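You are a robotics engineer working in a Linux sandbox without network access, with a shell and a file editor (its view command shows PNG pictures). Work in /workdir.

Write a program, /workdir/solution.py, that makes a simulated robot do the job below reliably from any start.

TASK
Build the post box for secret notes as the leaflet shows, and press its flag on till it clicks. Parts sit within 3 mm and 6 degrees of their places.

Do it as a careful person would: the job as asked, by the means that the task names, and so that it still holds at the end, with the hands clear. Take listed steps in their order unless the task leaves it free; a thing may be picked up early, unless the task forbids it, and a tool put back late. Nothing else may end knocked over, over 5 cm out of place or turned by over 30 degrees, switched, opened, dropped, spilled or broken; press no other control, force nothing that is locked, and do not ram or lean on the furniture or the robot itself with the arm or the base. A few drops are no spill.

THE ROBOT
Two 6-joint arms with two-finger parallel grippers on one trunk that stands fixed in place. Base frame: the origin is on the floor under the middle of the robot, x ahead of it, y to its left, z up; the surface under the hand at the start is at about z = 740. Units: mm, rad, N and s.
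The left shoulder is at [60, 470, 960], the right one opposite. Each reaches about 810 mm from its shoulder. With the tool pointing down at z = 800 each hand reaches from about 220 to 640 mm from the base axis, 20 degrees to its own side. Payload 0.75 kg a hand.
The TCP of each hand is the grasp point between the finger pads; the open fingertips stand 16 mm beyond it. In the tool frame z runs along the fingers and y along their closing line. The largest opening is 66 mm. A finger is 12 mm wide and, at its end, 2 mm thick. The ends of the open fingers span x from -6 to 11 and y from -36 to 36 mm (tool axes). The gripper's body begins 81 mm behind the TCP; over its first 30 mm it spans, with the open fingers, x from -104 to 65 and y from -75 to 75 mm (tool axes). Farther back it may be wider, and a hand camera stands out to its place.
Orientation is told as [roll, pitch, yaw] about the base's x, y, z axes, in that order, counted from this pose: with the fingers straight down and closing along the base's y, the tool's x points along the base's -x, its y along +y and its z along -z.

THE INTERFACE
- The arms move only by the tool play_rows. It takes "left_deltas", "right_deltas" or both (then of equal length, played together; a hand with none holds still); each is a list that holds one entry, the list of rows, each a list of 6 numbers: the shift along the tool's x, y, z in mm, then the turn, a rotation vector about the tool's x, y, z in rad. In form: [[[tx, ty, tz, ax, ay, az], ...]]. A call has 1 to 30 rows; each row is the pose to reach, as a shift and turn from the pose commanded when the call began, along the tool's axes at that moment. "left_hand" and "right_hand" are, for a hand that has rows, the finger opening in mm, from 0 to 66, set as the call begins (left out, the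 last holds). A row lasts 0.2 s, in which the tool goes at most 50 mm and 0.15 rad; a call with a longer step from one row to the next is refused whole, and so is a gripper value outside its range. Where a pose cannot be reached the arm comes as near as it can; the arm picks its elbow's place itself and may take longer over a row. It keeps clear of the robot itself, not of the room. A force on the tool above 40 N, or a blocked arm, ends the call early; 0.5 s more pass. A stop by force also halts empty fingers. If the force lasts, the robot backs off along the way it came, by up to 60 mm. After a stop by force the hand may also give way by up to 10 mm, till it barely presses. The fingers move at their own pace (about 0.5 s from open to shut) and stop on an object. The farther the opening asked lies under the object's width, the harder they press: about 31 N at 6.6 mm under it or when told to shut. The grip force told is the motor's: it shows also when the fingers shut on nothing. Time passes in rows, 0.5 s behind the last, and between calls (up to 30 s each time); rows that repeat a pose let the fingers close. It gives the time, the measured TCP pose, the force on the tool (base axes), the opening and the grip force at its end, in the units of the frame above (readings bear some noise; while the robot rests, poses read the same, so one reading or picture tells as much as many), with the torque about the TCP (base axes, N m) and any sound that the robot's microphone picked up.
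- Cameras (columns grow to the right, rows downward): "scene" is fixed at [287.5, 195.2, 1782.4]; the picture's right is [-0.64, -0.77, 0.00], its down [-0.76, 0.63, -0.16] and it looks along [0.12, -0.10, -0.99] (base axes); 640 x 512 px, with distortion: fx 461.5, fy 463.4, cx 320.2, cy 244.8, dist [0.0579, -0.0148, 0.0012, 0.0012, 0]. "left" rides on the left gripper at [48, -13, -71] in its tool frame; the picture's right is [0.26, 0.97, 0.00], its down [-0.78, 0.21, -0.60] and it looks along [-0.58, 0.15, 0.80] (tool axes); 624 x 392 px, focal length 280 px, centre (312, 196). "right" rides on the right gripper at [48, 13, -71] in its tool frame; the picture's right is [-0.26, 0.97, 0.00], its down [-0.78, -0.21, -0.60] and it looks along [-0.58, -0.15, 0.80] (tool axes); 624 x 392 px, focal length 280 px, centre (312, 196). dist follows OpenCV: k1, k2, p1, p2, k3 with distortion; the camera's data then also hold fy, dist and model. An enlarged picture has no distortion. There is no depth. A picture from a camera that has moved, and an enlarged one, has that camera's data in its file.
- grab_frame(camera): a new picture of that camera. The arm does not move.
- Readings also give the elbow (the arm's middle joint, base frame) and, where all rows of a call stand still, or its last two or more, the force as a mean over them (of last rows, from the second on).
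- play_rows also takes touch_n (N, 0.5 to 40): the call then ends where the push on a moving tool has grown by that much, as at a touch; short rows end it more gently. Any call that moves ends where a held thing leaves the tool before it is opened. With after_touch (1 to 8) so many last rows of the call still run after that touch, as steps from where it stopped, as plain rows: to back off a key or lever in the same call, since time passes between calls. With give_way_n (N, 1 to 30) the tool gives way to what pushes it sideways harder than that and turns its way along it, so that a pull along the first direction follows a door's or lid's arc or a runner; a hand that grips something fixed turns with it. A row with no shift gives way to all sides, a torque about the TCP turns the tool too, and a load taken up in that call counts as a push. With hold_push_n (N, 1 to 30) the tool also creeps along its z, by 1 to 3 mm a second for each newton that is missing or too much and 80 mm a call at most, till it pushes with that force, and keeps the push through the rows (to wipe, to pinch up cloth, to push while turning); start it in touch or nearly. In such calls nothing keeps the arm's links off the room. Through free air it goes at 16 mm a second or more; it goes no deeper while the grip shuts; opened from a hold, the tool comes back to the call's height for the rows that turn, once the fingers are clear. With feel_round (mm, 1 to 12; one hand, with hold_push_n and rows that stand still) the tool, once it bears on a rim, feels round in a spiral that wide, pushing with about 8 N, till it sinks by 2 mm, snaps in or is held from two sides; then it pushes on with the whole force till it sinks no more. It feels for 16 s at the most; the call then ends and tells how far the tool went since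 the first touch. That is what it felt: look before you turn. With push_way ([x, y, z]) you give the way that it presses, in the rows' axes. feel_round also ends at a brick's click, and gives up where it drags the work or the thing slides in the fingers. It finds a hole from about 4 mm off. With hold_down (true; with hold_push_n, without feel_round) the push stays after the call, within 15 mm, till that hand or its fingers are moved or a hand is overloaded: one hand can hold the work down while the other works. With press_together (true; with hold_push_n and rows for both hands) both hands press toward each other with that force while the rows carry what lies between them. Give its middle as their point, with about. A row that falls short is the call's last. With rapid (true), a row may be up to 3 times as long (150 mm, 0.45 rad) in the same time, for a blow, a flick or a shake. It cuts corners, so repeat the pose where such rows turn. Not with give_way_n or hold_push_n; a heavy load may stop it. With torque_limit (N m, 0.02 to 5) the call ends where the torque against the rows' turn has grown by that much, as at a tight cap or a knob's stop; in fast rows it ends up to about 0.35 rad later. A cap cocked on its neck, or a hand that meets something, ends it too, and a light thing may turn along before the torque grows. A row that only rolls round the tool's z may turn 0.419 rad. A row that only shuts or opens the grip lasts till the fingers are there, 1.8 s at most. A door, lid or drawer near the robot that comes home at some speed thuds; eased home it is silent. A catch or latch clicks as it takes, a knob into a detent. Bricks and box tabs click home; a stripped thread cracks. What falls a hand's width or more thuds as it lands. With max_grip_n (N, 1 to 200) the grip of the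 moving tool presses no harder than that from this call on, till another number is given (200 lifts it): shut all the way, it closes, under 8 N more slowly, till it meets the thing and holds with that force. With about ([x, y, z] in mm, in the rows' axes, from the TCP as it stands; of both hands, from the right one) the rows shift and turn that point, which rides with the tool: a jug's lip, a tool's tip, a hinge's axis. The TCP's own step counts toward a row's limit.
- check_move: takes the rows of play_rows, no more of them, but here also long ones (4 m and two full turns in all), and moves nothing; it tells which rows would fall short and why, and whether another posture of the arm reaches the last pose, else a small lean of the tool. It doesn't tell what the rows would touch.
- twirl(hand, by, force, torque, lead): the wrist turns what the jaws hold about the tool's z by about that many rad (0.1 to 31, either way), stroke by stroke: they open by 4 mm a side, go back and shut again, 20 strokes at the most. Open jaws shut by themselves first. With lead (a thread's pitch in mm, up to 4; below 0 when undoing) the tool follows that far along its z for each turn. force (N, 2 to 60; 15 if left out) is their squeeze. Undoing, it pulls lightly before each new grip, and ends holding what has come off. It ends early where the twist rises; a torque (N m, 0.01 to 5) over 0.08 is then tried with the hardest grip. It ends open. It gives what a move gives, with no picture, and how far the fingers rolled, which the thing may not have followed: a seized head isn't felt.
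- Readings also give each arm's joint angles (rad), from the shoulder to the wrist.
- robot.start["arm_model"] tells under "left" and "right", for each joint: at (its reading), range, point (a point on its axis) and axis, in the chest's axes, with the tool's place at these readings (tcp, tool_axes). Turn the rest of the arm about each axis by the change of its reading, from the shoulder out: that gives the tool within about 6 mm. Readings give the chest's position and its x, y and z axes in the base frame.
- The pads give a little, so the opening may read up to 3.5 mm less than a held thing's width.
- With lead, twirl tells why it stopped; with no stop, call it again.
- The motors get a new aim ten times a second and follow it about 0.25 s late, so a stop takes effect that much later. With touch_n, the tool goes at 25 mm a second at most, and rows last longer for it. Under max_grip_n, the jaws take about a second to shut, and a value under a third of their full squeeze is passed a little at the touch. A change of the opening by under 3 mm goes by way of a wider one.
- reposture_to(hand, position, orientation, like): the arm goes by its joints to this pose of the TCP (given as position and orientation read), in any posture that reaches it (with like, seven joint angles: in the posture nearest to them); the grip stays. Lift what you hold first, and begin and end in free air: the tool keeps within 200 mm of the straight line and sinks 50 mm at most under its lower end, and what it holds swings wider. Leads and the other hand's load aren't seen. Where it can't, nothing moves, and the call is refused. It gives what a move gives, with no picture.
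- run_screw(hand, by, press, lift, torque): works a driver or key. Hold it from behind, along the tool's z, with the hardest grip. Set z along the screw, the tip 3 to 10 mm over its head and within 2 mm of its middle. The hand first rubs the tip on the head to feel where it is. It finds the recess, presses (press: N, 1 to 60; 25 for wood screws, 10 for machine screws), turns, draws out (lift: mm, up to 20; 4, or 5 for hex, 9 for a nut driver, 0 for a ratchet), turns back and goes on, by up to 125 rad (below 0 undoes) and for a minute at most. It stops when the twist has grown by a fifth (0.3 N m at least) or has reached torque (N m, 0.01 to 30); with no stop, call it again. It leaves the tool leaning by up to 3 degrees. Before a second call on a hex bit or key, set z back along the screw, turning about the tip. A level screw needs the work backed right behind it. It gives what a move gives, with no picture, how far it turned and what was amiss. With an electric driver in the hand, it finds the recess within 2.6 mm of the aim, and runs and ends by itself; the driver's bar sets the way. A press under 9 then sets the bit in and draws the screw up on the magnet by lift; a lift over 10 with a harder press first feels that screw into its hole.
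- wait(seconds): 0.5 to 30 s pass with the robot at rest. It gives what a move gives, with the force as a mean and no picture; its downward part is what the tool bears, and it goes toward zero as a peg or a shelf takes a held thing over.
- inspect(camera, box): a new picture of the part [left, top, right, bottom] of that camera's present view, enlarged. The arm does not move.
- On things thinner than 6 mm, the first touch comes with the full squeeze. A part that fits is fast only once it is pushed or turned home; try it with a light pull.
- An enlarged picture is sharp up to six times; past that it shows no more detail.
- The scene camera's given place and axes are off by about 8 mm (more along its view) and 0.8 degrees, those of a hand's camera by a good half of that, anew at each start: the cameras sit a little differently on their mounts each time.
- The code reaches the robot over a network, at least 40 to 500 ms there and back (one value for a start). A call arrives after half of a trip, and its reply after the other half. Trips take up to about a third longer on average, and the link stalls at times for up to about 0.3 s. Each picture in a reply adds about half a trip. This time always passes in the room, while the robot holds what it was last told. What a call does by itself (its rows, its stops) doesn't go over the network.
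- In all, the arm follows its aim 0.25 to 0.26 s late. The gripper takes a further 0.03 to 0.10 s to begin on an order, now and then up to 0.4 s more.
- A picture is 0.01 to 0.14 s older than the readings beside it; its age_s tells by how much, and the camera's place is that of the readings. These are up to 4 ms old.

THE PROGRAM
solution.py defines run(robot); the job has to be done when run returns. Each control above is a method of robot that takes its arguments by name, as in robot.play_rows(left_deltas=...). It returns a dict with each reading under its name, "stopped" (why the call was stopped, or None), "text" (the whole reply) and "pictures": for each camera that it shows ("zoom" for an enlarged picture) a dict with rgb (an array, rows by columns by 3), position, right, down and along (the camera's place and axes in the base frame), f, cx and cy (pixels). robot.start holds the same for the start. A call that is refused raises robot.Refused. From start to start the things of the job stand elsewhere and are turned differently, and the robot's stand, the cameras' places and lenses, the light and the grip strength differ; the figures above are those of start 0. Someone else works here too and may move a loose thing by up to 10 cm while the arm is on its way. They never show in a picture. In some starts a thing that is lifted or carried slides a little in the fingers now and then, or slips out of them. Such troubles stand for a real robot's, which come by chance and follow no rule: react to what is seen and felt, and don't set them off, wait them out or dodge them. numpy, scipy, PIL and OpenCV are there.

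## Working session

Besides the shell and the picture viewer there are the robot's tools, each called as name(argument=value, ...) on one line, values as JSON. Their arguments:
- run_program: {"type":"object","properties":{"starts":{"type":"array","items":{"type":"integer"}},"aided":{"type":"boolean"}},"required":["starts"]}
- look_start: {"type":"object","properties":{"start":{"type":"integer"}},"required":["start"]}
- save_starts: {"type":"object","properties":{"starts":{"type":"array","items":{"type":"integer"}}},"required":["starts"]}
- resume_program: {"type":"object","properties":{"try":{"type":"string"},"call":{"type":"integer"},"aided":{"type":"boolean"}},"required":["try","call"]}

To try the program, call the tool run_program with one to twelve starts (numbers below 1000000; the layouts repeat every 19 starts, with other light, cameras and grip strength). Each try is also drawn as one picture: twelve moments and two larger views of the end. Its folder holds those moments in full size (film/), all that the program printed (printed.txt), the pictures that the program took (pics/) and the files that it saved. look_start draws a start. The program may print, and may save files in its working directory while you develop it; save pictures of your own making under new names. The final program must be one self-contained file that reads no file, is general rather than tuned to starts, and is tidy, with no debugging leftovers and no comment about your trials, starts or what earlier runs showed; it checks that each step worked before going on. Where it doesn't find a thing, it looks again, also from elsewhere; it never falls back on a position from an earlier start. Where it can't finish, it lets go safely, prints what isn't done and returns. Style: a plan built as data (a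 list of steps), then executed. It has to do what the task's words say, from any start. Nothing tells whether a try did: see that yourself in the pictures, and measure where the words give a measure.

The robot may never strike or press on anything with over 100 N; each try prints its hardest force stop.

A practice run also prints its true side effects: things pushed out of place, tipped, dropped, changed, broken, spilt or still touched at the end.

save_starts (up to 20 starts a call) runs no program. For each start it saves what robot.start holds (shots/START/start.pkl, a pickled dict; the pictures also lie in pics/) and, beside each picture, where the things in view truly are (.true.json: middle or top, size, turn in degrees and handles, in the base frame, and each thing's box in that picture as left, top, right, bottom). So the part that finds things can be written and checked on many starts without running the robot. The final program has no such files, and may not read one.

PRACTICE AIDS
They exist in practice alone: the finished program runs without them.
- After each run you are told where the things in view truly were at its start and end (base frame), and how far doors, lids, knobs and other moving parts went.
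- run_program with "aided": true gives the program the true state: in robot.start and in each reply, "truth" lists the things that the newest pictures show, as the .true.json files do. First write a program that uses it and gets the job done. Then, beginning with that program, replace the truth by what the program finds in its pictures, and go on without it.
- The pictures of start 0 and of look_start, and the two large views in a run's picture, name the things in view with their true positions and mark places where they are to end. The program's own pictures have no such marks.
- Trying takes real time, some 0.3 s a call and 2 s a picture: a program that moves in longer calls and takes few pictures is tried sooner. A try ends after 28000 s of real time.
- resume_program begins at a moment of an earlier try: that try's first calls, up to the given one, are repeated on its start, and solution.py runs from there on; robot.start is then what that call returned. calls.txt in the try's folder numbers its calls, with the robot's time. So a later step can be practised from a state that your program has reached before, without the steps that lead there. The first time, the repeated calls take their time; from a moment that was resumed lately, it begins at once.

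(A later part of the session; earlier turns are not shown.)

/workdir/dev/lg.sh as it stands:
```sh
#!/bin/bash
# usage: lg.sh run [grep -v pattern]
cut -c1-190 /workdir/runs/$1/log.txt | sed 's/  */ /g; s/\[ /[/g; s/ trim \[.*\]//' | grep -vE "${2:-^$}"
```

View /workdir/dev/a.png

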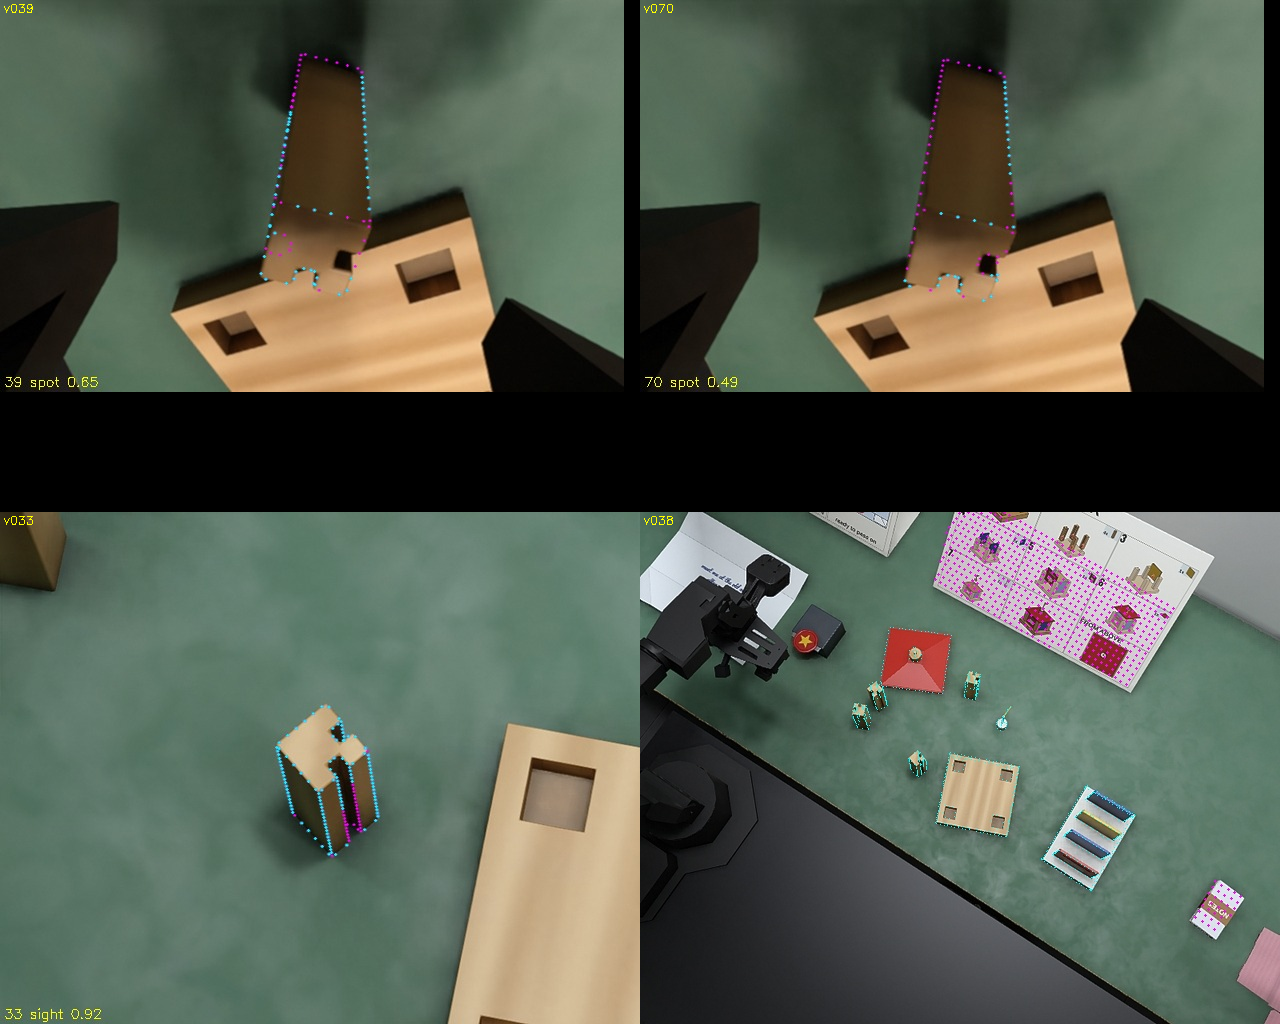

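```bash
cd /workdir; for s in 113 95 104 99; do echo == $s; dev/lg.sh 035_start$s | sed -n '1,/misfits/p' | cut -d' ' -f4- | sed 's/sight //; s/scene //' | cut -c1-90 | tr '\n' ';'; echo; done; for s in 95 104; do dev/lg.sh 035_start$s | grep -B2 "seemed" | cut -c1-100; done; echo; dev/lg.sh 035_start109 "sink" | sed -n '/ 1[3-9][0-9] /,/NOT SEATED/p' | tail -24 | cut -c1-130
```

```text
== 113
v001 0.96 base [340.73 76.28 729.22] 21.7;v002 0.59 rack [379.59 -123.97 735.22] 0.1;v003 0.59 rack [379.59 -123.95 735.21] 0.1;v004 0.28 rack [724.08 340.01 729.97] 17.2;v005 0.28 rack [418.26 -391.28 749.64] -6.7;v006 0.38 rack [775.46 325.31 719.44] -78.4;walls ['red wall', 'blue wall', 'yellow wall', 'blue wall'];v007 0.79 roof [495.17 308.26 723.53] 24.9;v008 0.92 post [325.63 191. 718.73] -106.1;v009 0.89 post [493.42 185.91 734.18] -73.5;v010 0.49 post [385.31 311.01 757.55] -130.5;v011 0.90 post [342.2 319.83 726.49] 22.5;v012 0.57 post [383.11 308.43 767. ] -41.0;v013 0.13 post [379.18 -354.59 742.23] -114.2;v014 0.30 post [721.22 313.43 740.49] 14.5;v015 0.48 post [828.05 20.75 765.65] 3.1;v016 0.57 post [380.15 309.3 758.27] -21.4;v017 0.21 flag [328.07 -93.2 740.13] 51.3;v018 0.78 flag [469.89 107.94 741.92] -90.4;v019 clutter 684;misfits [0.53 0.66 1.18 1. 1.15 1.13 0.92 0.36 0.67 0.76 0.3 0.64 0.58 0.54] [346.41 95.84;
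== 95
v001 0.91 base [584.24 -66.83 727.68] 37.8;v002 0.73 rack [422.79 -106.11 728.97] -0.1;walls ['red wall', 'blue wall', 'yellow wall', 'blue wall'];v003 0.93 roof [563.23 267.34 722.36] 35.8;v004 0.80 post [273.02 181.85 728.45] 4.8;v005 0.79 post [402.49 176.38 731.76] -176.4;v006 0.82 post [413.22 135.88 730.37] -101.8;v007 0.89 post [464.57 106.46 725.81] -98.6;v008 0.00 flag [488. 364. 740.] -122.7;v009 0.14 flag [462.61 125.92 740.06] 143.3;v010 0.00 flag [388. 352. 740.] -122.7;v011 0.18 flag [399.4 196.06 740.15] 162.6;v012 0.07 flag [498.18 241.45 739.51] -142.5;v013 clutter 801;v014 0.72 left flag [297.66 -3.74 739.81] -37.1;misfits [0.4 0.52 0.52 0.6 0.59 0.52 0.43 0.34 0.3 0.44 0.32 0.41 0.33 0.64] [595.03 -70.5;
== 104
v001 0.95 base [346.43 -11.27 720.96] -0.3;v002 0.68 rack [381.93 -155.57 723.45] -0.1;walls ['red wall', 'blue wall', 'yellow wall', 'blue wall'];v003 0.80 roof [476.59 316.34 717.87] 12.5;v004 0.88 post [300.15 151.27 718.24] -96.0;v005 0.84 post [263.61 199.58 727.94] 17.2;v006 0.86 post [486.46 132.61 724.62] -83.0;v007 0.43 post [336.83 208.77 743.21] -8.0;v008 0.38 post [772.29 -208.97 747.64] -122.0;v009 0.25 post [695. -36.18 745.11] -119.2;v010 0.16 post [377.04 -368.14 740.21] -116.1;v011 0.39 post [718.23 103.16 731.7 ] -12.6;v012 0.69 flag [492.76 21.64 737.59] -120.9;v013 clutter 910;v014 0.83 left post [336.45 222.17 733.93] -155.8;misfits [0.82 0.77 1.05 0.59 1.23 0.62 0.65 1.08 0.99 1.03 2.17 1.31 1.03 1.25] [356.22 -8;
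== 99
v001 0.89 base [411.3 112.28 731.25] -7.0;v002 0.33 rack [739.49 299.68 729.64] -83.4;v003 0.19 rack [253.02 50.44 740. ] -90.4;v004 0.34 rack [726.71 255.87 740.41] 87.7;v005 0.60 rack [407.47 -110.74 725.22] -0.9;v006 0.50 rack [816.54 4.47 733.04] 83.6;walls ['red wall', 'blue wall', 'yellow wall', 'blue wall'];v007 0.70 roof [537.15 345.24 736.91] -9.4;v008 0.56 post [351.95 255.59 709.18] 35.3;v009 0.76 post [422.01 214.02 726.94] 115.7;v010 0.57 post [351.67 255.42 710.14] 35.2;v011 0.86 post [441.63 278.36 733.04] -116.9;v012 0.54 post [351.39 255.22 709.79] 34.3;v013 0.90 post [517.48 215.48 734.36] -108.9;v014 0.55 post [352. 255.64 709.23] 35.3;v015 0.34 post [787.54 139.26 741.29] 6.2;v016 0.22 post [409.15 -344.48 740.84] -96.5;v017 0.45 post [684.99 38.27 744.46] -2.6;v018 0.34 post [747.55 1.05 761.42] -3.5;v019 0.77 flag [530.96 9.54 749.25] -61.9;v020 clutter 685;misfits [0.74 0.49 1.04 0.8 1.34 0.67 0.61 0.65 0.55 0.61 0.33 0.42 0.33 0.52] [393.89 113;
 122 250 build left post 1.77 [470.37 340.29 740.9 ] [-42. 42. 6.] [0. 0. 62.] 29.0
 125 266 v030 spot 0.63 0.63 [473.77 346.79 744.42] -85.3
stand the four posts in the base, grooves facing each other: the post doesn't stand as it seemed to
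 189 358 build left post 0.02 [275.67 199.2 740. ] [-42. -42. 6.] [0. 0. 62.] 10.0
 193 378 v041 spot 0.74 0.74 [275.94 203.16 739.72] -89.8
stand the four posts in the base, grooves facing each other: the post doesn't stand as it seemed to

 142 298 v031 gauge part [0.38, 0.67] box [0.8, 0.93] (0, 30) base [375.71 -53.05 739.99] 0.65
 142 298 r tried [-1.13 -1.31 15.41 -0.22 2.07 0.09] F [0.5 -0.3 1.2] w 19.2 15.8
 148 312 v032 gauge part [0.6, 0.76] box [0.88, 0.95] (0, 14) base [375.39 -52.97 740.21] 0.72
 148 312 r ready [7.05 0.63 25.64 -0.12 0.84 -0.07] F [0.7 -0.1 1.1] w 19.2
 155 325 v033 gauge part [0.53, 0.72] box [0.85, 0.94] (0, 5.0) base [375.48 -53.34 740.13] 0.66
 155 325 r tried [-0.43 0.03 12.4 -0.06 3.16 -0. ] F [-0.1 0.5 0.6] w 19.2 13.0
 162 338 v034 gauge part [0.45, 0.74] box [0.84, 0.93] (0, 5.0) base [373.93 -55.39 740.46] 1.48
 162 338 r ready [-1.49 -0.42 21.3 0.15 -0.25 -1.36] F [-0.9 -0.6 0.3] w 19.2
 169 349 v035 gauge part [0.45, 0.68] box [0.88, 0.93] (0, 30) base [373.8 -55.09 740.28] 1.36
 169 349 r tried [-0.42 0.16 11.8 0.36 -0.41 -0.18] F [-1. -1.4 2.3] w 19.2 11.9
 175 361 v036 gauge part [0.55, 0.68] box [0.85, 0.93] (0, 5.0) base [374.96 -54.29 740.01] 2.4
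 175 361 r pressed [-0.76 0.28 2.29 -0.17 0.28 -1.42] F [-1.8 -3.7 9.8] w 19.2 2.4
 177 361 v037 gauge part [0.56, 0.7] box [0.85, 0.94] (0, 5.0) base [375. -54.45 740.02] 2.46
 177 361 r pressed [-0.84 0.11 2.58 -0.23 0.46 -1.65] F [-1.8 -3.7 9.8] w 19.2 2.7
 182 369 v038 gauge part [0.5, 0.68] box [0.85, 0.93] (0, 5.0) base [375.62 -53.79 740.1 ] 2.61
 182 369 r pressed [-0.89 0.23 2.01 0.45 0.22 -1.48] F [-4.8 -7.2 16.2] w 19.2 2.1
 187 377 v039 gauge part [0.48, 0.7] box [0.85, 0.92] (0, 5.0) base [376.79 -53.02 739.82] 2.89
 187 377 r pressed [-0.62 0.48 0.76 1.65 -0.46 -1.8 ] F [-5.2 -8. 22.9] w 19.2 1.1
 196 390 v040 gauge part [0.34, 0.65] box [0.31, 0.37] (0, 30) base [372.7 -49.58 752.4 ] 2.53
 196 390 r ready [-3.71 -0.82 6.99 -0.73 -0.56 0.65] F [0.6 0.8 -0.6] w 19.2
 198 390 v041 gauge part [0.24, 0.65] box [0.38, 0.47] (0, 30) base [376.38 -48.19 754.83] 4.54
 198 390 r tried [3.21 -1.05 6.85 1.13 -1.89 -1.5 ] F [0.6 0.8 -0.6] w 19.2 7.4
 206 410 v042 examine 0.45 0.46 [-0.41 -1.67 5.42] [-1.57 0.73 -3.1 ]
 206 410 NOT SEATED
```

```bash
cd /workdir; dev/lg.sh 035_start95 | sed -n '/build left roof/,/build left flag/p' | grep -v "sink.* [12][0-9]\.[0-9]* .*F" | cut -c1-125 | head -50
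```

```text
 471 1001 build left roof 0.02 [572.95 259.64 740. ] [0. 0. 90.] [0. 0. 34.] 10.0
 475 1023 v086 spot 0.84 0.84 [574.12 263.45 740.62] -0.3
 479 1030 l down [-0.87 0.86 -1.26 0.31 0.26 -0.11] F [-4.1 1.1 2.1] w 40.1
 480 1031 l closed [1.25 0.43 0.17 0.27 -0.07 -0.14] F [-5.6 2. 4. ] w 20.9
 485 1043 v087 gauge part [0.6, 0.57] box [0.0, 0.87] (0, 12) base [344.41 17.31 740.93] 97.19
 492 1055 v088 gauge part [0.76, 0.62] box [0.0, 0.85] (0, 5.0) base [345.68 13.68 741.65] 97.4
 492 1055 l ready [-3.82 -0.61 13.87 0.02 -0.1 0.23] F [0.1 -0.5 0.1] w 20.9
 495 1063 l sink [-0.7 -1.62 6.51 -0.18 -0.63 -0.23] F [1. -0.9 0.8] w 20.9
 496 1065 l sink [0.6 0.55 4.08 0.47 -1.13 -0.26] F [1.9 -1.8 3.3] w 20.9
 497 1067 l sink [0.02 0.22 3.87 0.38 -0.97 -0.27] F [-0.9 2.8 2.9] w 20.9
 499 1067 v089 gauge part [0.75, 0.54] box [0.0, 0.88] (0, 14) base [345.25 11.45 742.4 ] 97.29
 499 1067 l tried [-1.53 0.46 3.07 0.72 -2.34 -0.5 ] F [-0.9 2.8 2.9] w 20.9 5.2
 505 1077 v090 gauge part [0.69, 0.54] box [0.0, 0.82] (0, 5.0) base [345.02 9.94 742.6 ] 97.29
 505 1077 l ready [-3.96 -0.8 15.42 0.4 -2.06 -0.23] F [-1.7 3.3 -0.1] w 20.9
 508 1088 l sink [0.4 -1.42 6.41 0.29 -2.94 -0.29] F [-0.1 -0.7 0.5] w 20.9
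 509 1090 l sink [-0.44 0.02 4.57 0.59 -2.72 -0.29] F [-0.8 1.9 -0.1] w 20.9
 510 1092 l sink [0.91 0.82 2.95 0.77 -3.15 0.06] F [1. -0.3 1. ] w 20.9
 512 1092 v091 gauge part [0.75, 0.52] box [0.0, 0.83] (0, 5.0) base [345.35 10.74 742.28] 97.3
 512 1092 l tried [0.68 0.47 3.29 0.82 -3.42 0.05] F [1. -0.3 1. ] w 20.9 6.2
 520 1106 v092 gauge part [0.75, 0.59] box [0.0, 0.74] (0, 5.0) base [345.02 10.96 742.13] 97.33
 520 1106 l ready [-0.72 0.03 14.95 0.54 0.05 0.23] F [0.8 -0.6 0.9] w 20.9
 522 1112 l sink [-0.75 -0.49 8.94 0.51 0.19 0.2 ] F [-1.5 0.4 0.5] w 20.9
 523 1114 l sink [0.65 -0.19 8.09 0.71 -0.2 -0.53] F [-0.2 0.3 1.2] w 20.9
 524 1117 l sink [0.41 -0. 4.39 0.73 -0.22 -0.47] F [0.7 -0.4 3. ] w 20.9
 525 1119 l sink [1.52 0.24 3.62 0.77 -0.57 -0.22] F [1.5 -1.2 5. ] w 20.9
 527 1119 v093 gauge part [0.7, 0.46] box [0.0, 0.79] (0, 30) base [343.53 11.79 741.15] 97.75
 527 1119 l tried [2.86 1.33 4.08 1.62 -2.43 -1.08] F [1.5 -1.2 5. ] w 20.9 6.8
 533 1132 v094 gauge part [0.64, 0.62] box [0.0, 0.8] (0, 14) base [344.36 12.33 742.35] 97.75
 533 1132 l ready [2.51 -0.17 14.99 0.52 -3.6 -1.32] F [0.4 0. -0.8] w 20.9
 535 1139 l sink [-0.15 -1.75 7.74 0.04 -2.85 -0.42] F [-1.1 1.6 1.8] w 20.9
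 536 1140 l sink [0.72 0.14 7.4 0.57 -3.07 -0.53] F [-0.1 0.6 -0.4] w 20.9
 537 1143 l sink [0.94 0.19 5.51 0.61 -3.15 -0.52] F [0.4 -0.4 0.2] w 20.9
 538 1146 l sink [0.22 -0.17 2.2 0.63 -3.15 -0.49] F [0.6 0.4 -0.2] w 20.9
 540 1146 v095 gauge part [0.75, 0.63] box [0.0, 0.83] (0, 5.0) base [345.02 10.98 745.18] 97.4
 540 1146 l tried [-1.11 -0.35 -0.36 0.3 -3.46 -0.28] F [0.6 0.4 -0.2] w 20.9 2.2
 541 1149 l sink [0.42 0.74 -0.81 0.49 -3.83 -0.24] F [-1.3 2.2 4.2] w 20.9
 545 1154 v096 examine 0.73 0.68 [-1.75 0.17 0.27] [-0.17 4.79 -0.59]
 545 1154 build left flag 0.04 [411.47 252.7 740. ] [0. 0. 132.] [0. 0. 13.5] 10.0
```

```bash
cd /workdir; ls; ls dev dev/src; wc -l dev/src/*; ls runs | tail -20
```

```text
a.png
dev
pics
runs
shots
solution.py
start0
dev:
__pycache__
a.png
b.png
build.py
c.png
col.py
d.png
dbg.py
dv.py
e.png
ex0.py
ex1.py
ex2.py
ex3.py
ex4.py
ex5.py
ex6.py
ex7.py
ex8.py
fing.py
fing2.py
fk1.py
fk2.py
lay.py
layouts.pkl
lg.sh
m.py
m0.png
m1.png
m2.png
m3.png
m4.png
meas.py
meas2.py
mont.py
off.py
p.py
pl.py
plot.py
sm.py
sol.py
src
vis.py
xl.py

dev/src:
10_geometry.py
20_shapes.py
30_vision.py
40_arm.py
50_plan.py
60_table.py
70_survey.py
80_job.py
90_run.py
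  132 dev/src/10_geometry.py
  213 dev/src/20_shapes.py
  300 dev/src/30_vision.py
  249 dev/src/40_arm.py
  135 dev/src/50_plan.py
  191 dev/src/60_table.py
  252 dev/src/70_survey.py
  325 dev/src/80_job.py
   38 dev/src/90_run.py
 1835 total
029_start9
030_start9
031_start9
032_start11
032_start16
032_start18
032_start9
033_start9
034_start0
034_start11
034_start12
034_start14
034_start16
034_start18
035_start104
035_start109
035_start113
035_start95
035_start97
035_start99
```

```bash
cd /workdir; cat dev/src/10_geometry.py dev/src/20_shapes.py
```

```text
"""Builds the note post box: base, four posts, four walls, roof and flag.

Every part is located by fitting its edges in the pictures. One hand carries a
part while the other hand's camera watches it go in. Units: mm, rad, N, s.
"""
import copy
import functools
import itertools
import math
import re

import cv2
import numpy as np
from numpy.linalg import inv, norm
from scipy.ndimage import gaussian_filter, gaussian_filter1d
from scipy.optimize import least_squares
from scipy.sparse import coo_matrix
from scipy.sparse.csgraph import dijkstra
from scipy.spatial import KDTree
from scipy.spatial.transform import Rotation

TABLE = 740.0
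UP = np.array([0.0, 0.0, 1.0])
DOWNWARD = np.diag([-1.0, 1.0, -1.0])  # tool axes at orientation [0, 0, 0]
QUARTER = np.pi / 2


class Trouble(Exception):
    """A step did not work out."""


# ---------------------------------------------------------------- geometry

def unit(v):
    v = np.asarray(v, float)
    return v / np.maximum(norm(v, axis=-1, keepdims=True), 1e-12)


def skew(v):
    return np.array([[0, -v[2], v[1]], [v[2], 0, -v[0]], [-v[1], v[0], 0.0]])


def turn(vector):
    """The rotation matrix of a rotation vector."""
    angle = max(float(np.sqrt(np.dot(vector, vector))), 1e-12)
    k = skew(np.asarray(vector) / angle)
    return np.eye(3) + np.sin(angle) * k + (1 - np.cos(angle)) * k @ k


def rotvec(rotation):
    axis = np.array([rotation[2, 1] - rotation[1, 2], rotation[0, 2] - rotation[2, 0], rotation[1, 0] - rotation[0, 1]])
    sine, cosine = math.sqrt(axis @ axis) / 2, (rotation.trace() - 1) / 2
    if cosine < -0.9:
        return Rotation.from_matrix(rotation).as_rotvec()
    return axis * (math.atan2(sine, cosine) / max(2 * sine, 1e-12))


def spin(angle):
    c, s = math.cos(angle), math.sin(angle)
    return np.array([[c, -s, 0], [s, c, 0], [0, 0, 1.0]])


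def pitch(angle):
    c, s = math.cos(angle), math.sin(angle)
    return np.array([[c, 0, s], [0, 1.0, 0], [-s, 0, c]])


def pose(position=(0, 0, 0), rotation=np.eye(3)):
    result = np.eye(4)
    result[:3, :3], result[:3, 3] = rotation, position
    return result


def upright(x, y, yaw, z=TABLE):
    return pose((x, y, z), spin(yaw))


def yaw_of(frame):
    return np.arctan2(frame[1, 0] - frame[0, 1], frame[0, 0] + frame[1, 1])


def place_of(frame):
    return np.r_[frame[:2, 3], yaw_of(frame)]


def tilt_of(frame):
    return np.arccos(np.clip(frame[2, 2], -1, 1))


def wrap(angle, period=2 * np.pi):
    return (angle + period / 2) % period - period / 2


def apply(frame, points):
    return np.asarray(points, float) @ frame[:3, :3].T + frame[:3, 3]


def shifted(frame, offset):
    return pose(frame[:3, 3] + offset, frame[:3, :3])


def nudged(frame, twist):
    """The frame moved by a shift and a turn about its own origin, in base axes."""
    return pose(frame[:3, 3] + twist[:3], turn(twist[3:]) @ frame[:3, :3])


def difference(frame, other):
    """The twist that takes the other frame to this one."""
    return np.r_[frame[:3, 3] - other[:3, 3], rotvec(frame[:3, :3] @ other[:3, :3].T)]


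def line(start, end, step=25.0):
    """Frames along the straight way from start to end, without the start."""
    twist = difference(end, start)
    count = int(max(norm(twist[:3]), 300 * norm(twist[3:])) / step) + 1
    return [nudged(start, twist * (i + 1) / count) for i in range(count)]


def about(point, vector):
    """A turn about a point."""
    rotation = turn(vector)
    return pose(point - rotation @ point, rotation)


def rectangle(half_x, half_y, x=0.0, y=0.0):
    return [(x - half_x, y - half_y), (x + half_x, y - half_y),
            (x + half_x, y + half_y), (x - half_x, y + half_y)]


def grid(*axes):
    return np.array(list(itertools.product(*axes)), float)


# ---------------------------------------------------------------- the parts

WOOD, RED, BLUE, YELLOW, WHITE, GREEN, DULL = range(7)  # dull: what white and yellow become in deep shade
ON_EDGE = np.array([[0, 0, 1.0], [1, 0, 0], [0, 1, 0]])  # stands a drawn outline up in the y-z plane


class Shape:
    """Sample points on a part's edges, and the boxes that fill it."""

    def __init__(self, colour):
        self.colour = colour
        self.samples, self.boxes, self.edges = [], [], 0

    def edge(self, start, end, face_a, face_b, radius=0.0, colour=None):
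        """An edge between two faces; with no faces, one flank of a cylinder."""
        start, end = np.array(start, float), np.array(end, float)
        length = norm(end - start)
        margin = min(1.5 / length, 0.35)
        for share in np.linspace(margin, 1 - margin, int(np.clip(length / 3, 2, 20))):
            self.samples.append(np.r_[start + (end - start) * share, (end - start) / length, face_a, face_b,
                                      radius, self.colour if colour is None else colour, self.edges])
        self.edges += 1

    def prism(self, outline, low, high, radius=0.0, axes=np.eye(3), ends=(-1, 1), sides=True):
        corners = np.c_[np.array(outline, float), np.zeros(len(outline))]
        along = unit(np.roll(corners, -1, 0) - corners)
        outward = np.cross(along, UP)
        for i, j in zip(range(len(corners)), np.roll(range(len(corners)), -1)):
            edges = [(corners[i] + UP * z, corners[j] + UP * z, UP * end, outward[i])
                     for end, z in ((-1, low), (1, high)) if end in ends]
            if sides and np.cross(along[i], along[j])[2] > 0:
                edges.append((corners[j] + UP * low, corners[j] + UP * high, outward[i], outward[j]))
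            for edge in edges:
                self.edge(*(np.array(edge) @ axes.T), radius)

    def cylinder(self, size, low, high, radius, ends=(-1, 1), colour=None):
        colour = self.colour if colour is None else colour
        count = 28 if size > 5 else 12
        for end in ends:
            for i in range(count):
                out = turn(UP * 2 * np.pi * i / count)[:, 0]
                self.samples.append(np.r_[out * size + UP * (high if end > 0 else low), np.cross(UP, out),
                                          UP * end, out, radius, colour, self.edges + 4 * i // count])
            self.edges += 4
        for flank in (-size, size):
            self.edge(UP * low, UP * high, 0 * UP, 0 * UP, flank, colour)
        for x, y in ((0.92, 0.38), (0.71, 0.71), (0.38, 0.92)):
            self.box((-x * size, -y * size, low), (x * size, y * size, high))

    def box(self, low, high):
        self.boxes.append((low, high))

    def finish(self):
        table = np.array(self.samples)
        self.points, self.tangents, self.face_a, self.face_b = (table[:, i:i + 3] for i in (0, 3, 6, 9))
        self.radii, self.colours, self.edge_of = table[:, 12], table[:, 13].astype(int), table[:, 14].astype(int)
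        self.boxes = np.array(self.boxes, float).reshape(-1, 2, 3)
        low, high = self.points.min(0), self.points.max(0)
        self.corners = grid(*zip(low, high))
        self.middle, self.radius = (low + high) / 2, norm(high - low) / 2
        self.sparse = self.points[np.unique(np.round(self.points / 7), axis=0, return_index=True)[1]]
        return self

    def outline(self, eye):
        """The edge points as seen from the eye: place, whether it shows, whether
        it is a silhouette, and the direction away from the part."""
        sight = unit(eye - self.points)
        a, b = (self.face_a * sight).sum(1), (self.face_b * sight).sum(1)
        flank = ~self.face_a.any(1)
        bisector = self.face_a + self.face_b
        away = unit(np.cross(self.tangents, sight))
        away *= np.sign(np.where(flank, self.radii, (away * bisector).sum(1)))[:, None]
        silhouette = flank | (a * b < 0)
        core = self.points - bisector * (self.radii / (1 + (self.face_a * self.face_b).sum(1)))[:, None]
        points = core + np.abs(self.radii)[:, None] * np.where(silhouette[:, None], away, unit(bisector))
        shows = (flank | (np.maximum(a, b) > 0.08)) & ~self.hides(points, eye, -0.45)
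        return points, shows, silhouette, away

    def hides(self, points, eye, margin):
        """Which of the points this shape covers from the eye."""
        rays = (eye - points)[:, None]
        rays = np.where(np.abs(rays) < 1e-9, 1e-9, rays)
        near = (self.boxes[:, 0] - margin - points[:, None]) / rays
        far = (self.boxes[:, 1] + margin - points[:, None]) / rays
        enter, leave = np.minimum(near, far).max(2), np.maximum(near, far).min(2)
        return ((enter < leave) & (leave * norm(rays, axis=2) > 1.5) & (leave < 1)).any(1)

    def distance(self, points):
        """How far each point is from the solid."""
        beyond = np.maximum(self.boxes[:, 0] - points[:, None], points[:, None] - self.boxes[:, 1])
        return norm(np.maximum(beyond, 0), axis=2).min(1)


# Each part's origin is the middle of its underside.
BASE_TOP, SOCKET_FLOOR, SOCKET_PLACE, SOCKET_HALF = 20.0, 6.0, 42.0, 10.3
POST_HEIGHT, WALL_HEIGHT, PLUG_HEIGHT, KNOB_TOP, PEG_TOP = 90.0, 75.0, 6.0, 41.0, 50.0
RACK_SEATS = [pose((x, 0, 6)) for x in (-57, -19, 19, 57)]


def base_shape():
    shape = Shape(WOOD)
    shape.prism(rectangle(62, 62), 0, BASE_TOP)
    inner, outer = SOCKET_PLACE - SOCKET_HALF, SOCKET_PLACE + SOCKET_HALF
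    for x, y in rectangle(SOCKET_PLACE, SOCKET_PLACE):
        shape.prism(rectangle(SOCKET_HALF, SOCKET_HALF, x, y)[::-1], SOCKET_FLOOR, BASE_TOP, ends=(1,), sides=False)
    for low, high in ((-62, -outer), (-inner, inner), (outer, 62)):
        shape.box((low, -62, 0), (high, 62, BASE_TOP))
        shape.box((-62, low, 0), (62, high, BASE_TOP))
    return shape.finish()


def post_shape():
    """A post with its grooves facing +x and +y."""
    shape, g = Shape(WOOD), 2.3
    shape.prism([(-10, -10), (10, -10), (10, -g), (5, -g), (5, g), (10, g), (10, 10), (g, 10), (g, 5), (-g, 5),
                 (-g, 10), (-10, 10)], 0, POST_HEIGHT, 0.9)
    for low, high in (((-10, -10), (10, -g)), ((-10, -10), (-g, 10)), ((-10, -10), (5, 5)), ((g, g), (10, 10))):
        shape.box((*low, 0), (*high, POST_HEIGHT))
    return shape.finish()


def wall_shape(colour):
    """A wall in the y-z plane."""
    shape, w, h, c = Shape(colour), 36.5, WALL_HEIGHT, 3.0
    shape.prism([(c - w, 0), (w - c, 0), (w, c), (w, h - c), (w - c, h), (c - w, h), (-w, h - c), (-w, c)],
                -2, 2, 0.2, ON_EDGE, sides=False)
    shape.box((-2, -w, c), (2, w, h - c))
    shape.box((-2, c - w, 0), (2, w - c, h))
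    return shape.finish()


def rack_shape():
    shape = Shape(WHITE)
    shape.prism(rectangle(75, 48), 0, 18)
    shape.box((-75, -48, 0), (75, 48, 18))
    return shape.finish()


def roof_shape():
    shape, a, b = Shape(RED), 39.0, 31.0
    shape.prism(rectangle(58, 58), PLUG_HEIGHT, PLUG_HEIGHT + 4, 0.8)
    shape.box((-58, -58, PLUG_HEIGHT), (58, 58, PLUG_HEIGHT + 4))
    for half, top in ((45, 14), (32, 18), (18, 22)):
        shape.box((-half, -half, PLUG_HEIGHT), (half, half, top))
    shape.box((-a, -b, 0), (a, b, PLUG_HEIGHT))
    shape.box((-b, -a, 0), (b, a, PLUG_HEIGHT))
    shape.cylinder(11, 24, KNOB_TOP, 0.8, colour=WOOD)
    shape.cylinder(3, KNOB_TOP, PEG_TOP, 1.0, ends=(1,), colour=WOOD)
    return shape.finish()


def flag_shape():
    """The flag with its pennant toward +y."""
    shape = Shape(DULL)
    shape.cylinder(9, 0, 16, 0.8)
    shape.cylinder(2, 16, 58, 0, ends=())
    shape.prism([(2, 40), (26, 48), (2, 56)], -0.5, 0.5, 0, ON_EDGE, sides=False)
    shape.box((-0.5, 0, 44), (0.5, 14, 52))
    return shape.finish()


def block_shape(boxes):
    """A shape that only takes up room."""
    shape = Shape(DULL)
    shape.boxes = np.array(boxes, float)
    shape.points = shape.sparse = shape.corners = np.vstack([grid(*zip(low, high)) for low, high in shape.boxes])
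    shape.middle = shape.points.mean(0)
    shape.radius = norm(shape.points - shape.middle, axis=1).max()
    return shape


@functools.cache
def hand_shape(opening):
    """The boxes that hold the gripper, in tool axes."""
    boxes = [((-28, -77, -111), (28, 77, -72)), ((25, -30, -98), (68, 30, -60)),
             ((-106, -30, -150), (-25, 30, -84)), ((-36, -40, -240), (36, 40, -111))]
    for low, high, back, front, thick in (
            (12, 17, -4, 7.5, 3.5), (7, 12, -6, 9, 6), (-3, 7, -9, 12, 10), (-15, -3, -12, 15, 15),
            (-30, -15, -17, 19, 21), (-42, -30, -23, 24, 27), (-81, -42, -28, 28, 34)):
        boxes += [((back, opening / 2, low), (front, opening / 2 + thick, high)),
                  ((back, -opening / 2 - thick, low), (front, -opening / 2, high))]
    return block_shape(boxes)


SHAPES = {"base": base_shape(), "post": post_shape(), "rack": rack_shape(), "roof": roof_shape(),
          "flag": flag_shape(), "red wall": wall_shape(RED), "blue wall": wall_shape(BLUE),
          "yellow wall": wall_shape(YELLOW)}


class Body:
    """Something with a pose in the base frame: a part or a camera."""

    def __init__(self, kind, frame, shape=None):
        self.kind, self.frame = kind, frame
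        self.shape = shape or SHAPES.get(kind)
        self.holder, self.seat = None, None  # the base or rack that it sits in, and its pose on that
        self.seen = False

    @property
    def position(self):
        return self.frame[:3, 3]

    @property
    def middle(self):
        return apply(self.frame, self.shape.middle)

    @property
    def corners(self):
        return apply(self.frame, self.shape.corners)


PLATFORM = Body("platform", np.eye(4), block_shape([((-200, -700, TABLE), (195, 700, TABLE + 95))]))
```

```bash
cd /workdir; cat dev/src/30_vision.py
```

```text
# ---------------------------------------------------------------- seeing

def chroma(rgb):
    logs = np.log(rgb + 8.0)
    return logs[..., 0] - logs[..., 1], logs[..., 2] - logs[..., 1]


def colour_cast(rgb):
    """How a camera tints its pictures, judged by the green table."""
    a, b = chroma(rgb.astype(np.float32))
    table = (a < -0.07) & (b < -0.05) & (a + b < -0.2) & (rgb[..., 1] > 60)
    if table.mean() < 0.03:
        return np.array([0.01, -0.06])
    return np.array([np.median(a[table]) + 0.22, np.median(b[table]) + 0.15])


class View:
    """A picture without distortion, and the camera that took it."""

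    def __init__(self, picture, camera, cast):
        self.camera, self.f = camera, picture["f"]
        self.centre = np.array([picture["cx"], picture["cy"]]) - 0.5
        self.rgb = picture["rgb"].astype(np.float32)
        self.size = np.array(self.rgb.shape[1::-1])
        smooth = cv2.GaussianBlur(self.rgb, (0, 0), 0.8)
        a, b = chroma(smooth)
        a, b, light = a - cast[0], b - cast[1], smooth.max(2)
        hue, strength = np.degrees(np.arctan2(-b, a)), np.hypot(a, b)
        robot = (light < 24) | ((light < 62) & (strength < 0.27))
        wood = (hue > 28) & (hue < 108) & (strength > 0.14) & ~robot
        red = (np.abs(hue) < 28) & (strength > 0.3) & ~robot
        blue = (hue > -165) & (hue < -60) & (strength > 0.15) & ~robot
        yellow = (hue > 66) & (hue < 112) & (strength > 0.42) & ~robot
        green = ((hue > 112) | (hue < -165)) & (strength > 0.12) & ~robot
        self.masks = np.array([wood, red, blue, yellow, (strength < 0.2) & (light > 62), green, ~(red | blue | green)])
        thick = cv2.morphologyEx(robot.astype(np.uint8), cv2.MORPH_OPEN, np.ones((5, 5), np.uint8))
        self.robot = cv2.dilate(thick, np.ones((7, 7), np.uint8)) > 0
        self.covered = np.array([self.robot & (colour != DULL) for colour in range(len(self.masks))])
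        self.edge_maps = {}

    def project(self, points):
        local = apply(inv(self.camera.frame), points)
        return local[..., :2] / np.maximum(local[..., 2:], 1.0) * self.f + self.centre

    def ray(self, pixels):
        flat = (np.asarray(pixels, float) - self.centre) / self.f
        return unit(np.concatenate([flat, np.ones_like(flat[..., :1])], -1)) @ self.camera.frame[:3, :3].T

    def at_height(self, pixels, z):
        ray = self.ray(pixels)
        return self.camera.position + ray * (z - self.camera.position[2]) / np.minimum(ray[..., 2:], -1e-3)

    def scale(self, point):
        """Pixels to the millimetre at a point."""
        return self.f / max(apply(inv(self.camera.frame), point)[2], 1.0)

    def inside(self, pixels, margin=3):
        return ((pixels > margin) & (pixels < self.size - 1 - margin)).all(-1)

    def index(self, pixels):
        whole = np.clip(np.round(pixels), 0, self.size - 1).astype(int)
        return whole[..., 1], whole[..., 0]

    def sample(self, pixels):
        pixels = pixels.astype(np.float32)
        return cv2.remap(self.rgb, pixels[..., 0], pixels[..., 1], cv2.INTER_LINEAR, borderMode=cv2.BORDER_REPLICATE)

    def edge_map(self, colour, step):
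        """For eight directions, how much each spot of the picture shrunk by step
        looks like an edge beside this colour."""
        if (colour, step) not in self.edge_maps:
            def shrink(image):
                return cv2.resize(image.astype(np.float32), None, fx=1 / step, fy=1 / step,
                                  interpolation=cv2.INTER_AREA)
            logs = cv2.GaussianBlur(np.log(shrink(self.rgb) + 25), (0, 0), 1.1)
            gx, gy = cv2.Sobel(logs, -1, 1, 0) / 8, cv2.Sobel(logs, -1, 0, 1) / 8
            near = cv2.dilate(shrink(self.masks[colour]), np.ones((3, 3), np.uint8))
            unknown = shrink(self.covered[colour]) > 0.5
            maps = []
            for angle in np.arange(8) * np.pi / 8:
                c, s = np.cos(angle), np.sin(angle)
                across, along = norm(gx * c + gy * s, axis=2), norm(gy * c - gx * s, axis=2)
                maps.append(np.where(unknown, 0.3, near * (0.15 + 0.85 * np.clip((across - along) / 0.07, 0, 1))))
            self.edge_maps[colour, step] = np.array(maps, np.float32)
        return self.edge_maps[colour, step]


class Contour:
    """The edge points of a body that should show in a view."""

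    def __init__(self, view, body, others=(), frame=None):
        frame = body.frame if frame is None else frame
        shape, eye = body.shape, view.camera.position
        points, shows, silhouette, away = shape.outline(apply(inv(frame), eye))
        world = apply(frame, points)
        for other in others:
            if other is not body and shows.any():
                back = inv(other.frame)
                shows[shows] = ~other.shape.hides(apply(back, world[shows]), apply(back, eye), 0.3)
        pixels = view.project(world)
        along = view.project(apply(frame, points + 0.1 * shape.tangents)) - pixels
        shows &= norm(along, axis=1) > 0.02 * view.scale(world.mean(0))
        normals = unit(along[:, ::-1] * (1, -1))
        normals *= np.where(((view.project(apply(frame, points + 0.1 * away)) - pixels) * normals).sum(1) < 0,
                            -1, 1)[:, None]
        self.points, self.pixels, self.normals = points[shows], pixels[shows], normals[shows]
        self.silhouette, self.colours, self.edges = silhouette[shows], shape.colours[shows], shape.edge_of[shows]


class Match:
    """Where the picture's edges lie beside a body's contour, within reach pixels."""

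    def __init__(self, view, body, others, reach, shift=(0, 0)):
        self.view, self.body = view, body
        contour = Contour(view, body, others)
        contour.pixels = contour.pixels + shift
        free = view.inside(contour.pixels) & ~view.covered[(contour.colours, *view.index(contour.pixels))]
        self.expected = int(free.sum())
        pixels, normals = contour.pixels[free], contour.normals[free]
        offsets, found = self.search(pixels, normals, contour.colours[free], contour.silhouette[free], reach)
        self.points, self.normals = contour.points[free][found], normals[found]
        self.targets = (pixels + offsets[:, None] * normals)[found]
        self.offsets, self.edges = offsets[found], contour.edges[free][found]
        self.scale = view.scale(body.middle)

    def search(self, pixels, normals, colours, silhouette, reach):
        view, rows = self.view, np.arange(len(pixels))
        if not len(pixels):
            return np.zeros(0), np.zeros(0, bool)
        steps = np.arange(-np.ceil(reach) - 4, np.ceil(reach) + 4.1, 0.5)
        line = pixels[:, None] + steps[None, :, None] * normals[:, None]
        along = (normals[:, ::-1] * (1, -1))[:, None]
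        profile = sum(view.sample(line + k * along) for k in (-1.5, -0.5, 0.5, 1.5)) / 4
        slope = 2 * norm(gaussian_filter1d(profile, 1.6, axis=1, order=1), axis=2)
        contrast = slope / (gaussian_filter1d(profile.mean(2), 2.5, axis=1) + 25)
        spots = colours[:, None], *view.index(line)
        own = view.masks[spots]
        inner = np.roll(own, 3, 1) | np.roll(own, 5, 1)
        outer = np.roll(own, -3, 1) | np.roll(own, -5, 1)
        peak = (slope >= np.roll(slope, 1, 1)) & (slope > np.roll(slope, -1, 1)) & (np.abs(steps) <= reach)
        peak &= (inner | (outer & ~silhouette[:, None])) & (contrast > 0.022) & ~view.covered[spots]
        merit = peak * np.minimum(contrast, 0.25) ** 0.7 * np.exp(-(steps / reach) ** 2)
        best = np.clip(merit.argmax(1), 1, len(steps) - 2)
        a, b, c = slope[rows, best - 1], slope[rows, best], slope[rows, best + 1]
        fraction = np.clip(0.5 * (a - c) / np.minimum(a - 2 * b + c, -1e-9), -0.5, 0.5)
        return steps[best] + 0.5 * fraction, merit[rows, best] > 0

    @property
    def agreeing(self):
        return int((np.abs(self.offsets) < 0.7 + 0.15 * self.scale).sum())


class Prior:
    """What is known of a body's pose beforehand: in the base frame, or on an anchor body.
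    The spreads of shift and turn hold at a pivot, a frame on the body, and along its axes."""

    def __init__(self, body, shift, twist, anchor=None, frame=None, pivot=np.eye(4)):
        self.body, self.anchor, self.pivot = body, anchor, pivot
        self.frame = body.frame if frame is None else frame
        self.spread = np.r_[np.ones(3) * shift, np.ones(3) * twist]


def standing(body, shift=20.0, twist=0.3):
    """The prior of a thing that stands on the table."""
    return Prior(body, (shift, shift, 0.1), (0.001, 0.001, twist),
                 frame=upright(*body.position[:2], yaw_of(body.frame)))


class Fit:
    """Moves the bodies and cameras that have priors till the bodies' edges lie on the pictures' edges.
    Groups of bodies are first sought, each as a whole, up to search mm from their places."""

    def __init__(self, views, bodies, priors, others=(), reaches=(6, 4, 3, 2, 2), groups=(), search=0.0):
        self.free = list(dict.fromkeys(prior.body for prior in priors))
        others = list(dict.fromkeys([*bodies, *others]))
        if search:
            self.matches = []
            for view, group in itertools.product(views, groups):
                contours = [Contour(view, body, others) for body in group]
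                shift, merit = slide(view, contours, search * view.scale(group[0].middle))
                if merit > 0.08:
                    self.matches += [Match(view, body, others, 6, shift) for body in group]
            for softness in (500, 60, 20):
                self.step(priors, softness)
        for reach in reaches:
            self.matches = [Match(view, body, others, reach) for view in views for body in bodies]
            for _ in range(2):
                self.step(priors, reach)
        self.matches = [Match(view, body, others, 3) for view in views for body in bodies]

    def columns(self, body):
        start = 6 * self.free.index(body)
        return slice(start, start + 6)

    def step(self, priors, reach):
        size = 6 * len(self.free)
        blocks, errors = [], []
        for match in self.matches:
            view, body = match.view, match.body
            world = apply(body.frame, match.points)
            local = apply(inv(view.camera.frame), world)
            error = ((view.project(world) - match.targets) * match.normals).sum(1)
            slope = np.c_[match.normals, -(match.normals * local[:, :2]).sum(1) / local[:, 2]]
            slope = (slope * view.f / local[:, 2:]) @ view.camera.frame[:3, :3].T
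            block = np.zeros((len(error), size))
            for mover, sign in ((body, 1), (view.camera, -1)):
                if mover in self.free:
                    block[:, self.columns(mover)] = sign * np.c_[slope, np.cross(world - mover.position, slope)]
            noise = 0.5 + 0.15 * match.scale
            weight = 1 / noise / np.sqrt(1 + (error / max(0.3 * reach, 0.4 * noise)) ** 2) ** 1.5
            blocks.append(block * weight[:, None])
            errors.append(error * weight)
        for prior in priors:
            wanted = (prior.anchor.frame @ prior.frame if prior.anchor else prior.frame) @ prior.pivot
            weight = np.kron(np.eye(2), wanted[:3, :3].T) / prior.spread[:, None]
            block = np.zeros((6, size))
            for mover, sign in ((prior.body, 1), (prior.anchor, -1)):
                if mover in self.free:
                    carry = np.eye(6)
                    carry[:3, 3:] = -skew(wanted[:3, 3] - mover.position)
                    block[:, self.columns(mover)] = sign * weight @ carry
            blocks.append(block)
            errors.append(weight @ difference(prior.body.frame @ prior.pivot, wanted))
        system = np.vstack(blocks)
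        self.covariance = inv(system.T @ system)
        change = -self.covariance @ system.T @ np.concatenate(errors)
        for body in self.free:
            body.frame = nudged(body.frame, change[self.columns(body)])

    def support(self, bodies=None, view=None):
        """The share of the expected edge points that the pictures bear out."""
        chosen = [m for m in self.matches if (bodies is None or m.body in bodies) and view in (None, m.view)]
        return sum(m.agreeing for m in chosen) / (sum(m.expected for m in chosen) + 8)


def slide(view, contours, reach):
    """The shift in pixels, up to reach, that lays contours best on the picture's edges, and its merit."""
    step = int(np.clip(round(reach / 22), 1, 4))
    span = int(reach / step) + 1
    total, count = np.zeros((2 * span + 1, 2 * span + 1), np.float32), 0
    for contour in contours:
        directions = np.round(np.arctan2(contour.normals[:, 1], contour.normals[:, 0]) * 8 / np.pi).astype(int) % 8
        spots = np.round((contour.pixels + 0.5) / step - 0.5).astype(int)
        for (x, y), direction, colour in zip(spots, directions, contour.colours):
            layer = view.edge_map(colour, step)[direction]
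            left, top = max(x - span, 0), max(y - span, 0)
            right, bottom = min(x + span + 1, layer.shape[1]), min(y + span + 1, layer.shape[0])
            if left < right and top < bottom:
                total[top - y + span:bottom - y + span, left - x + span:right - x + span] += \
                    layer[top:bottom, left:right] - 0.3
                count += 1
    offsets = np.arange(-span, span + 1)
    total = total / max(count, 20) - 0.04 * (offsets[:, None] ** 2 + offsets ** 2) / span ** 2
    y, x = np.unravel_index(total.argmax(), total.shape)
    return np.array([offsets[x], offsets[y]]) * step, float(total[y, x])


def aim_camera(view, bodies, others, reach, rolls=(0.0,), ranges=(0.0,)):
    """Turns the view's camera so that the bodies fall on their pictures, up to reach mm away."""
    camera, first = view.camera, view.camera.frame
    middle = np.mean([body.middle for body in bodies], 0)
    sight, best = middle - camera.position, None
    for roll, farther in itertools.product(rolls, ranges):
        camera.frame = nudged(first, np.r_[-sight * farther, unit(sight) * roll])
        shift, merit = slide(view, [Contour(view, body, others) for body in bodies], reach * view.scale(middle))
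        if best is None or merit > best[0]:
            seen = view.ray(view.project(middle) + shift)
            best = merit, nudged(camera.frame, np.r_[0, 0, 0, np.cross(seen, unit(middle - camera.position))])
    camera.frame = best[1]


def picture_frame(picture):
    axes = np.array([picture["right"], picture["down"], picture["along"]]).T
    return pose(picture["position"], Rotation.from_matrix(axes).as_matrix())


class Eye:
    """A camera. Its mount is its frame on what carries it."""

    def __init__(self, robot, name):
        self.robot, self.name, self.given = robot, name, robot.start["pictures"][name]
        self.mount, self.cast = picture_frame(self.given), colour_cast(self.given["rgb"])

    @property
    def camera(self):
        return self.mount

    def picture(self, points, margin):
        """A view of the points, enlarged till a margin in mm is left round them."""
        local = apply(inv(self.camera), points)
        depth, f = np.maximum(local[:, 2:], 20.0), self.given["f"]
        flat, size = local[:, :2] / depth, np.array(self.given["rgb"].shape[1::-1])
        bulge = 1 + self.given.get("dist", [0])[0] * np.minimum((flat ** 2).sum(1, keepdims=True), 1)
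        pixels, border = flat * bulge * f + (self.given["cx"], self.given["cy"]), margin * f / depth
        low, high = np.clip((pixels - border).min(0), 0, size), np.clip((pixels + border).max(0), 0, size)
        span = size * np.clip(((high - low) / size).max(), 1 / 6, 0.99)
        corner = np.clip((low + high - span) / 2, 0, size - span)
        reply = self.robot.inspect(camera=self.name, box=[int(round(v)) for v in (*corner, *(corner + span))])
        return View(reply["pictures"]["zoom"], Body("camera", self.camera), self.cast)
```

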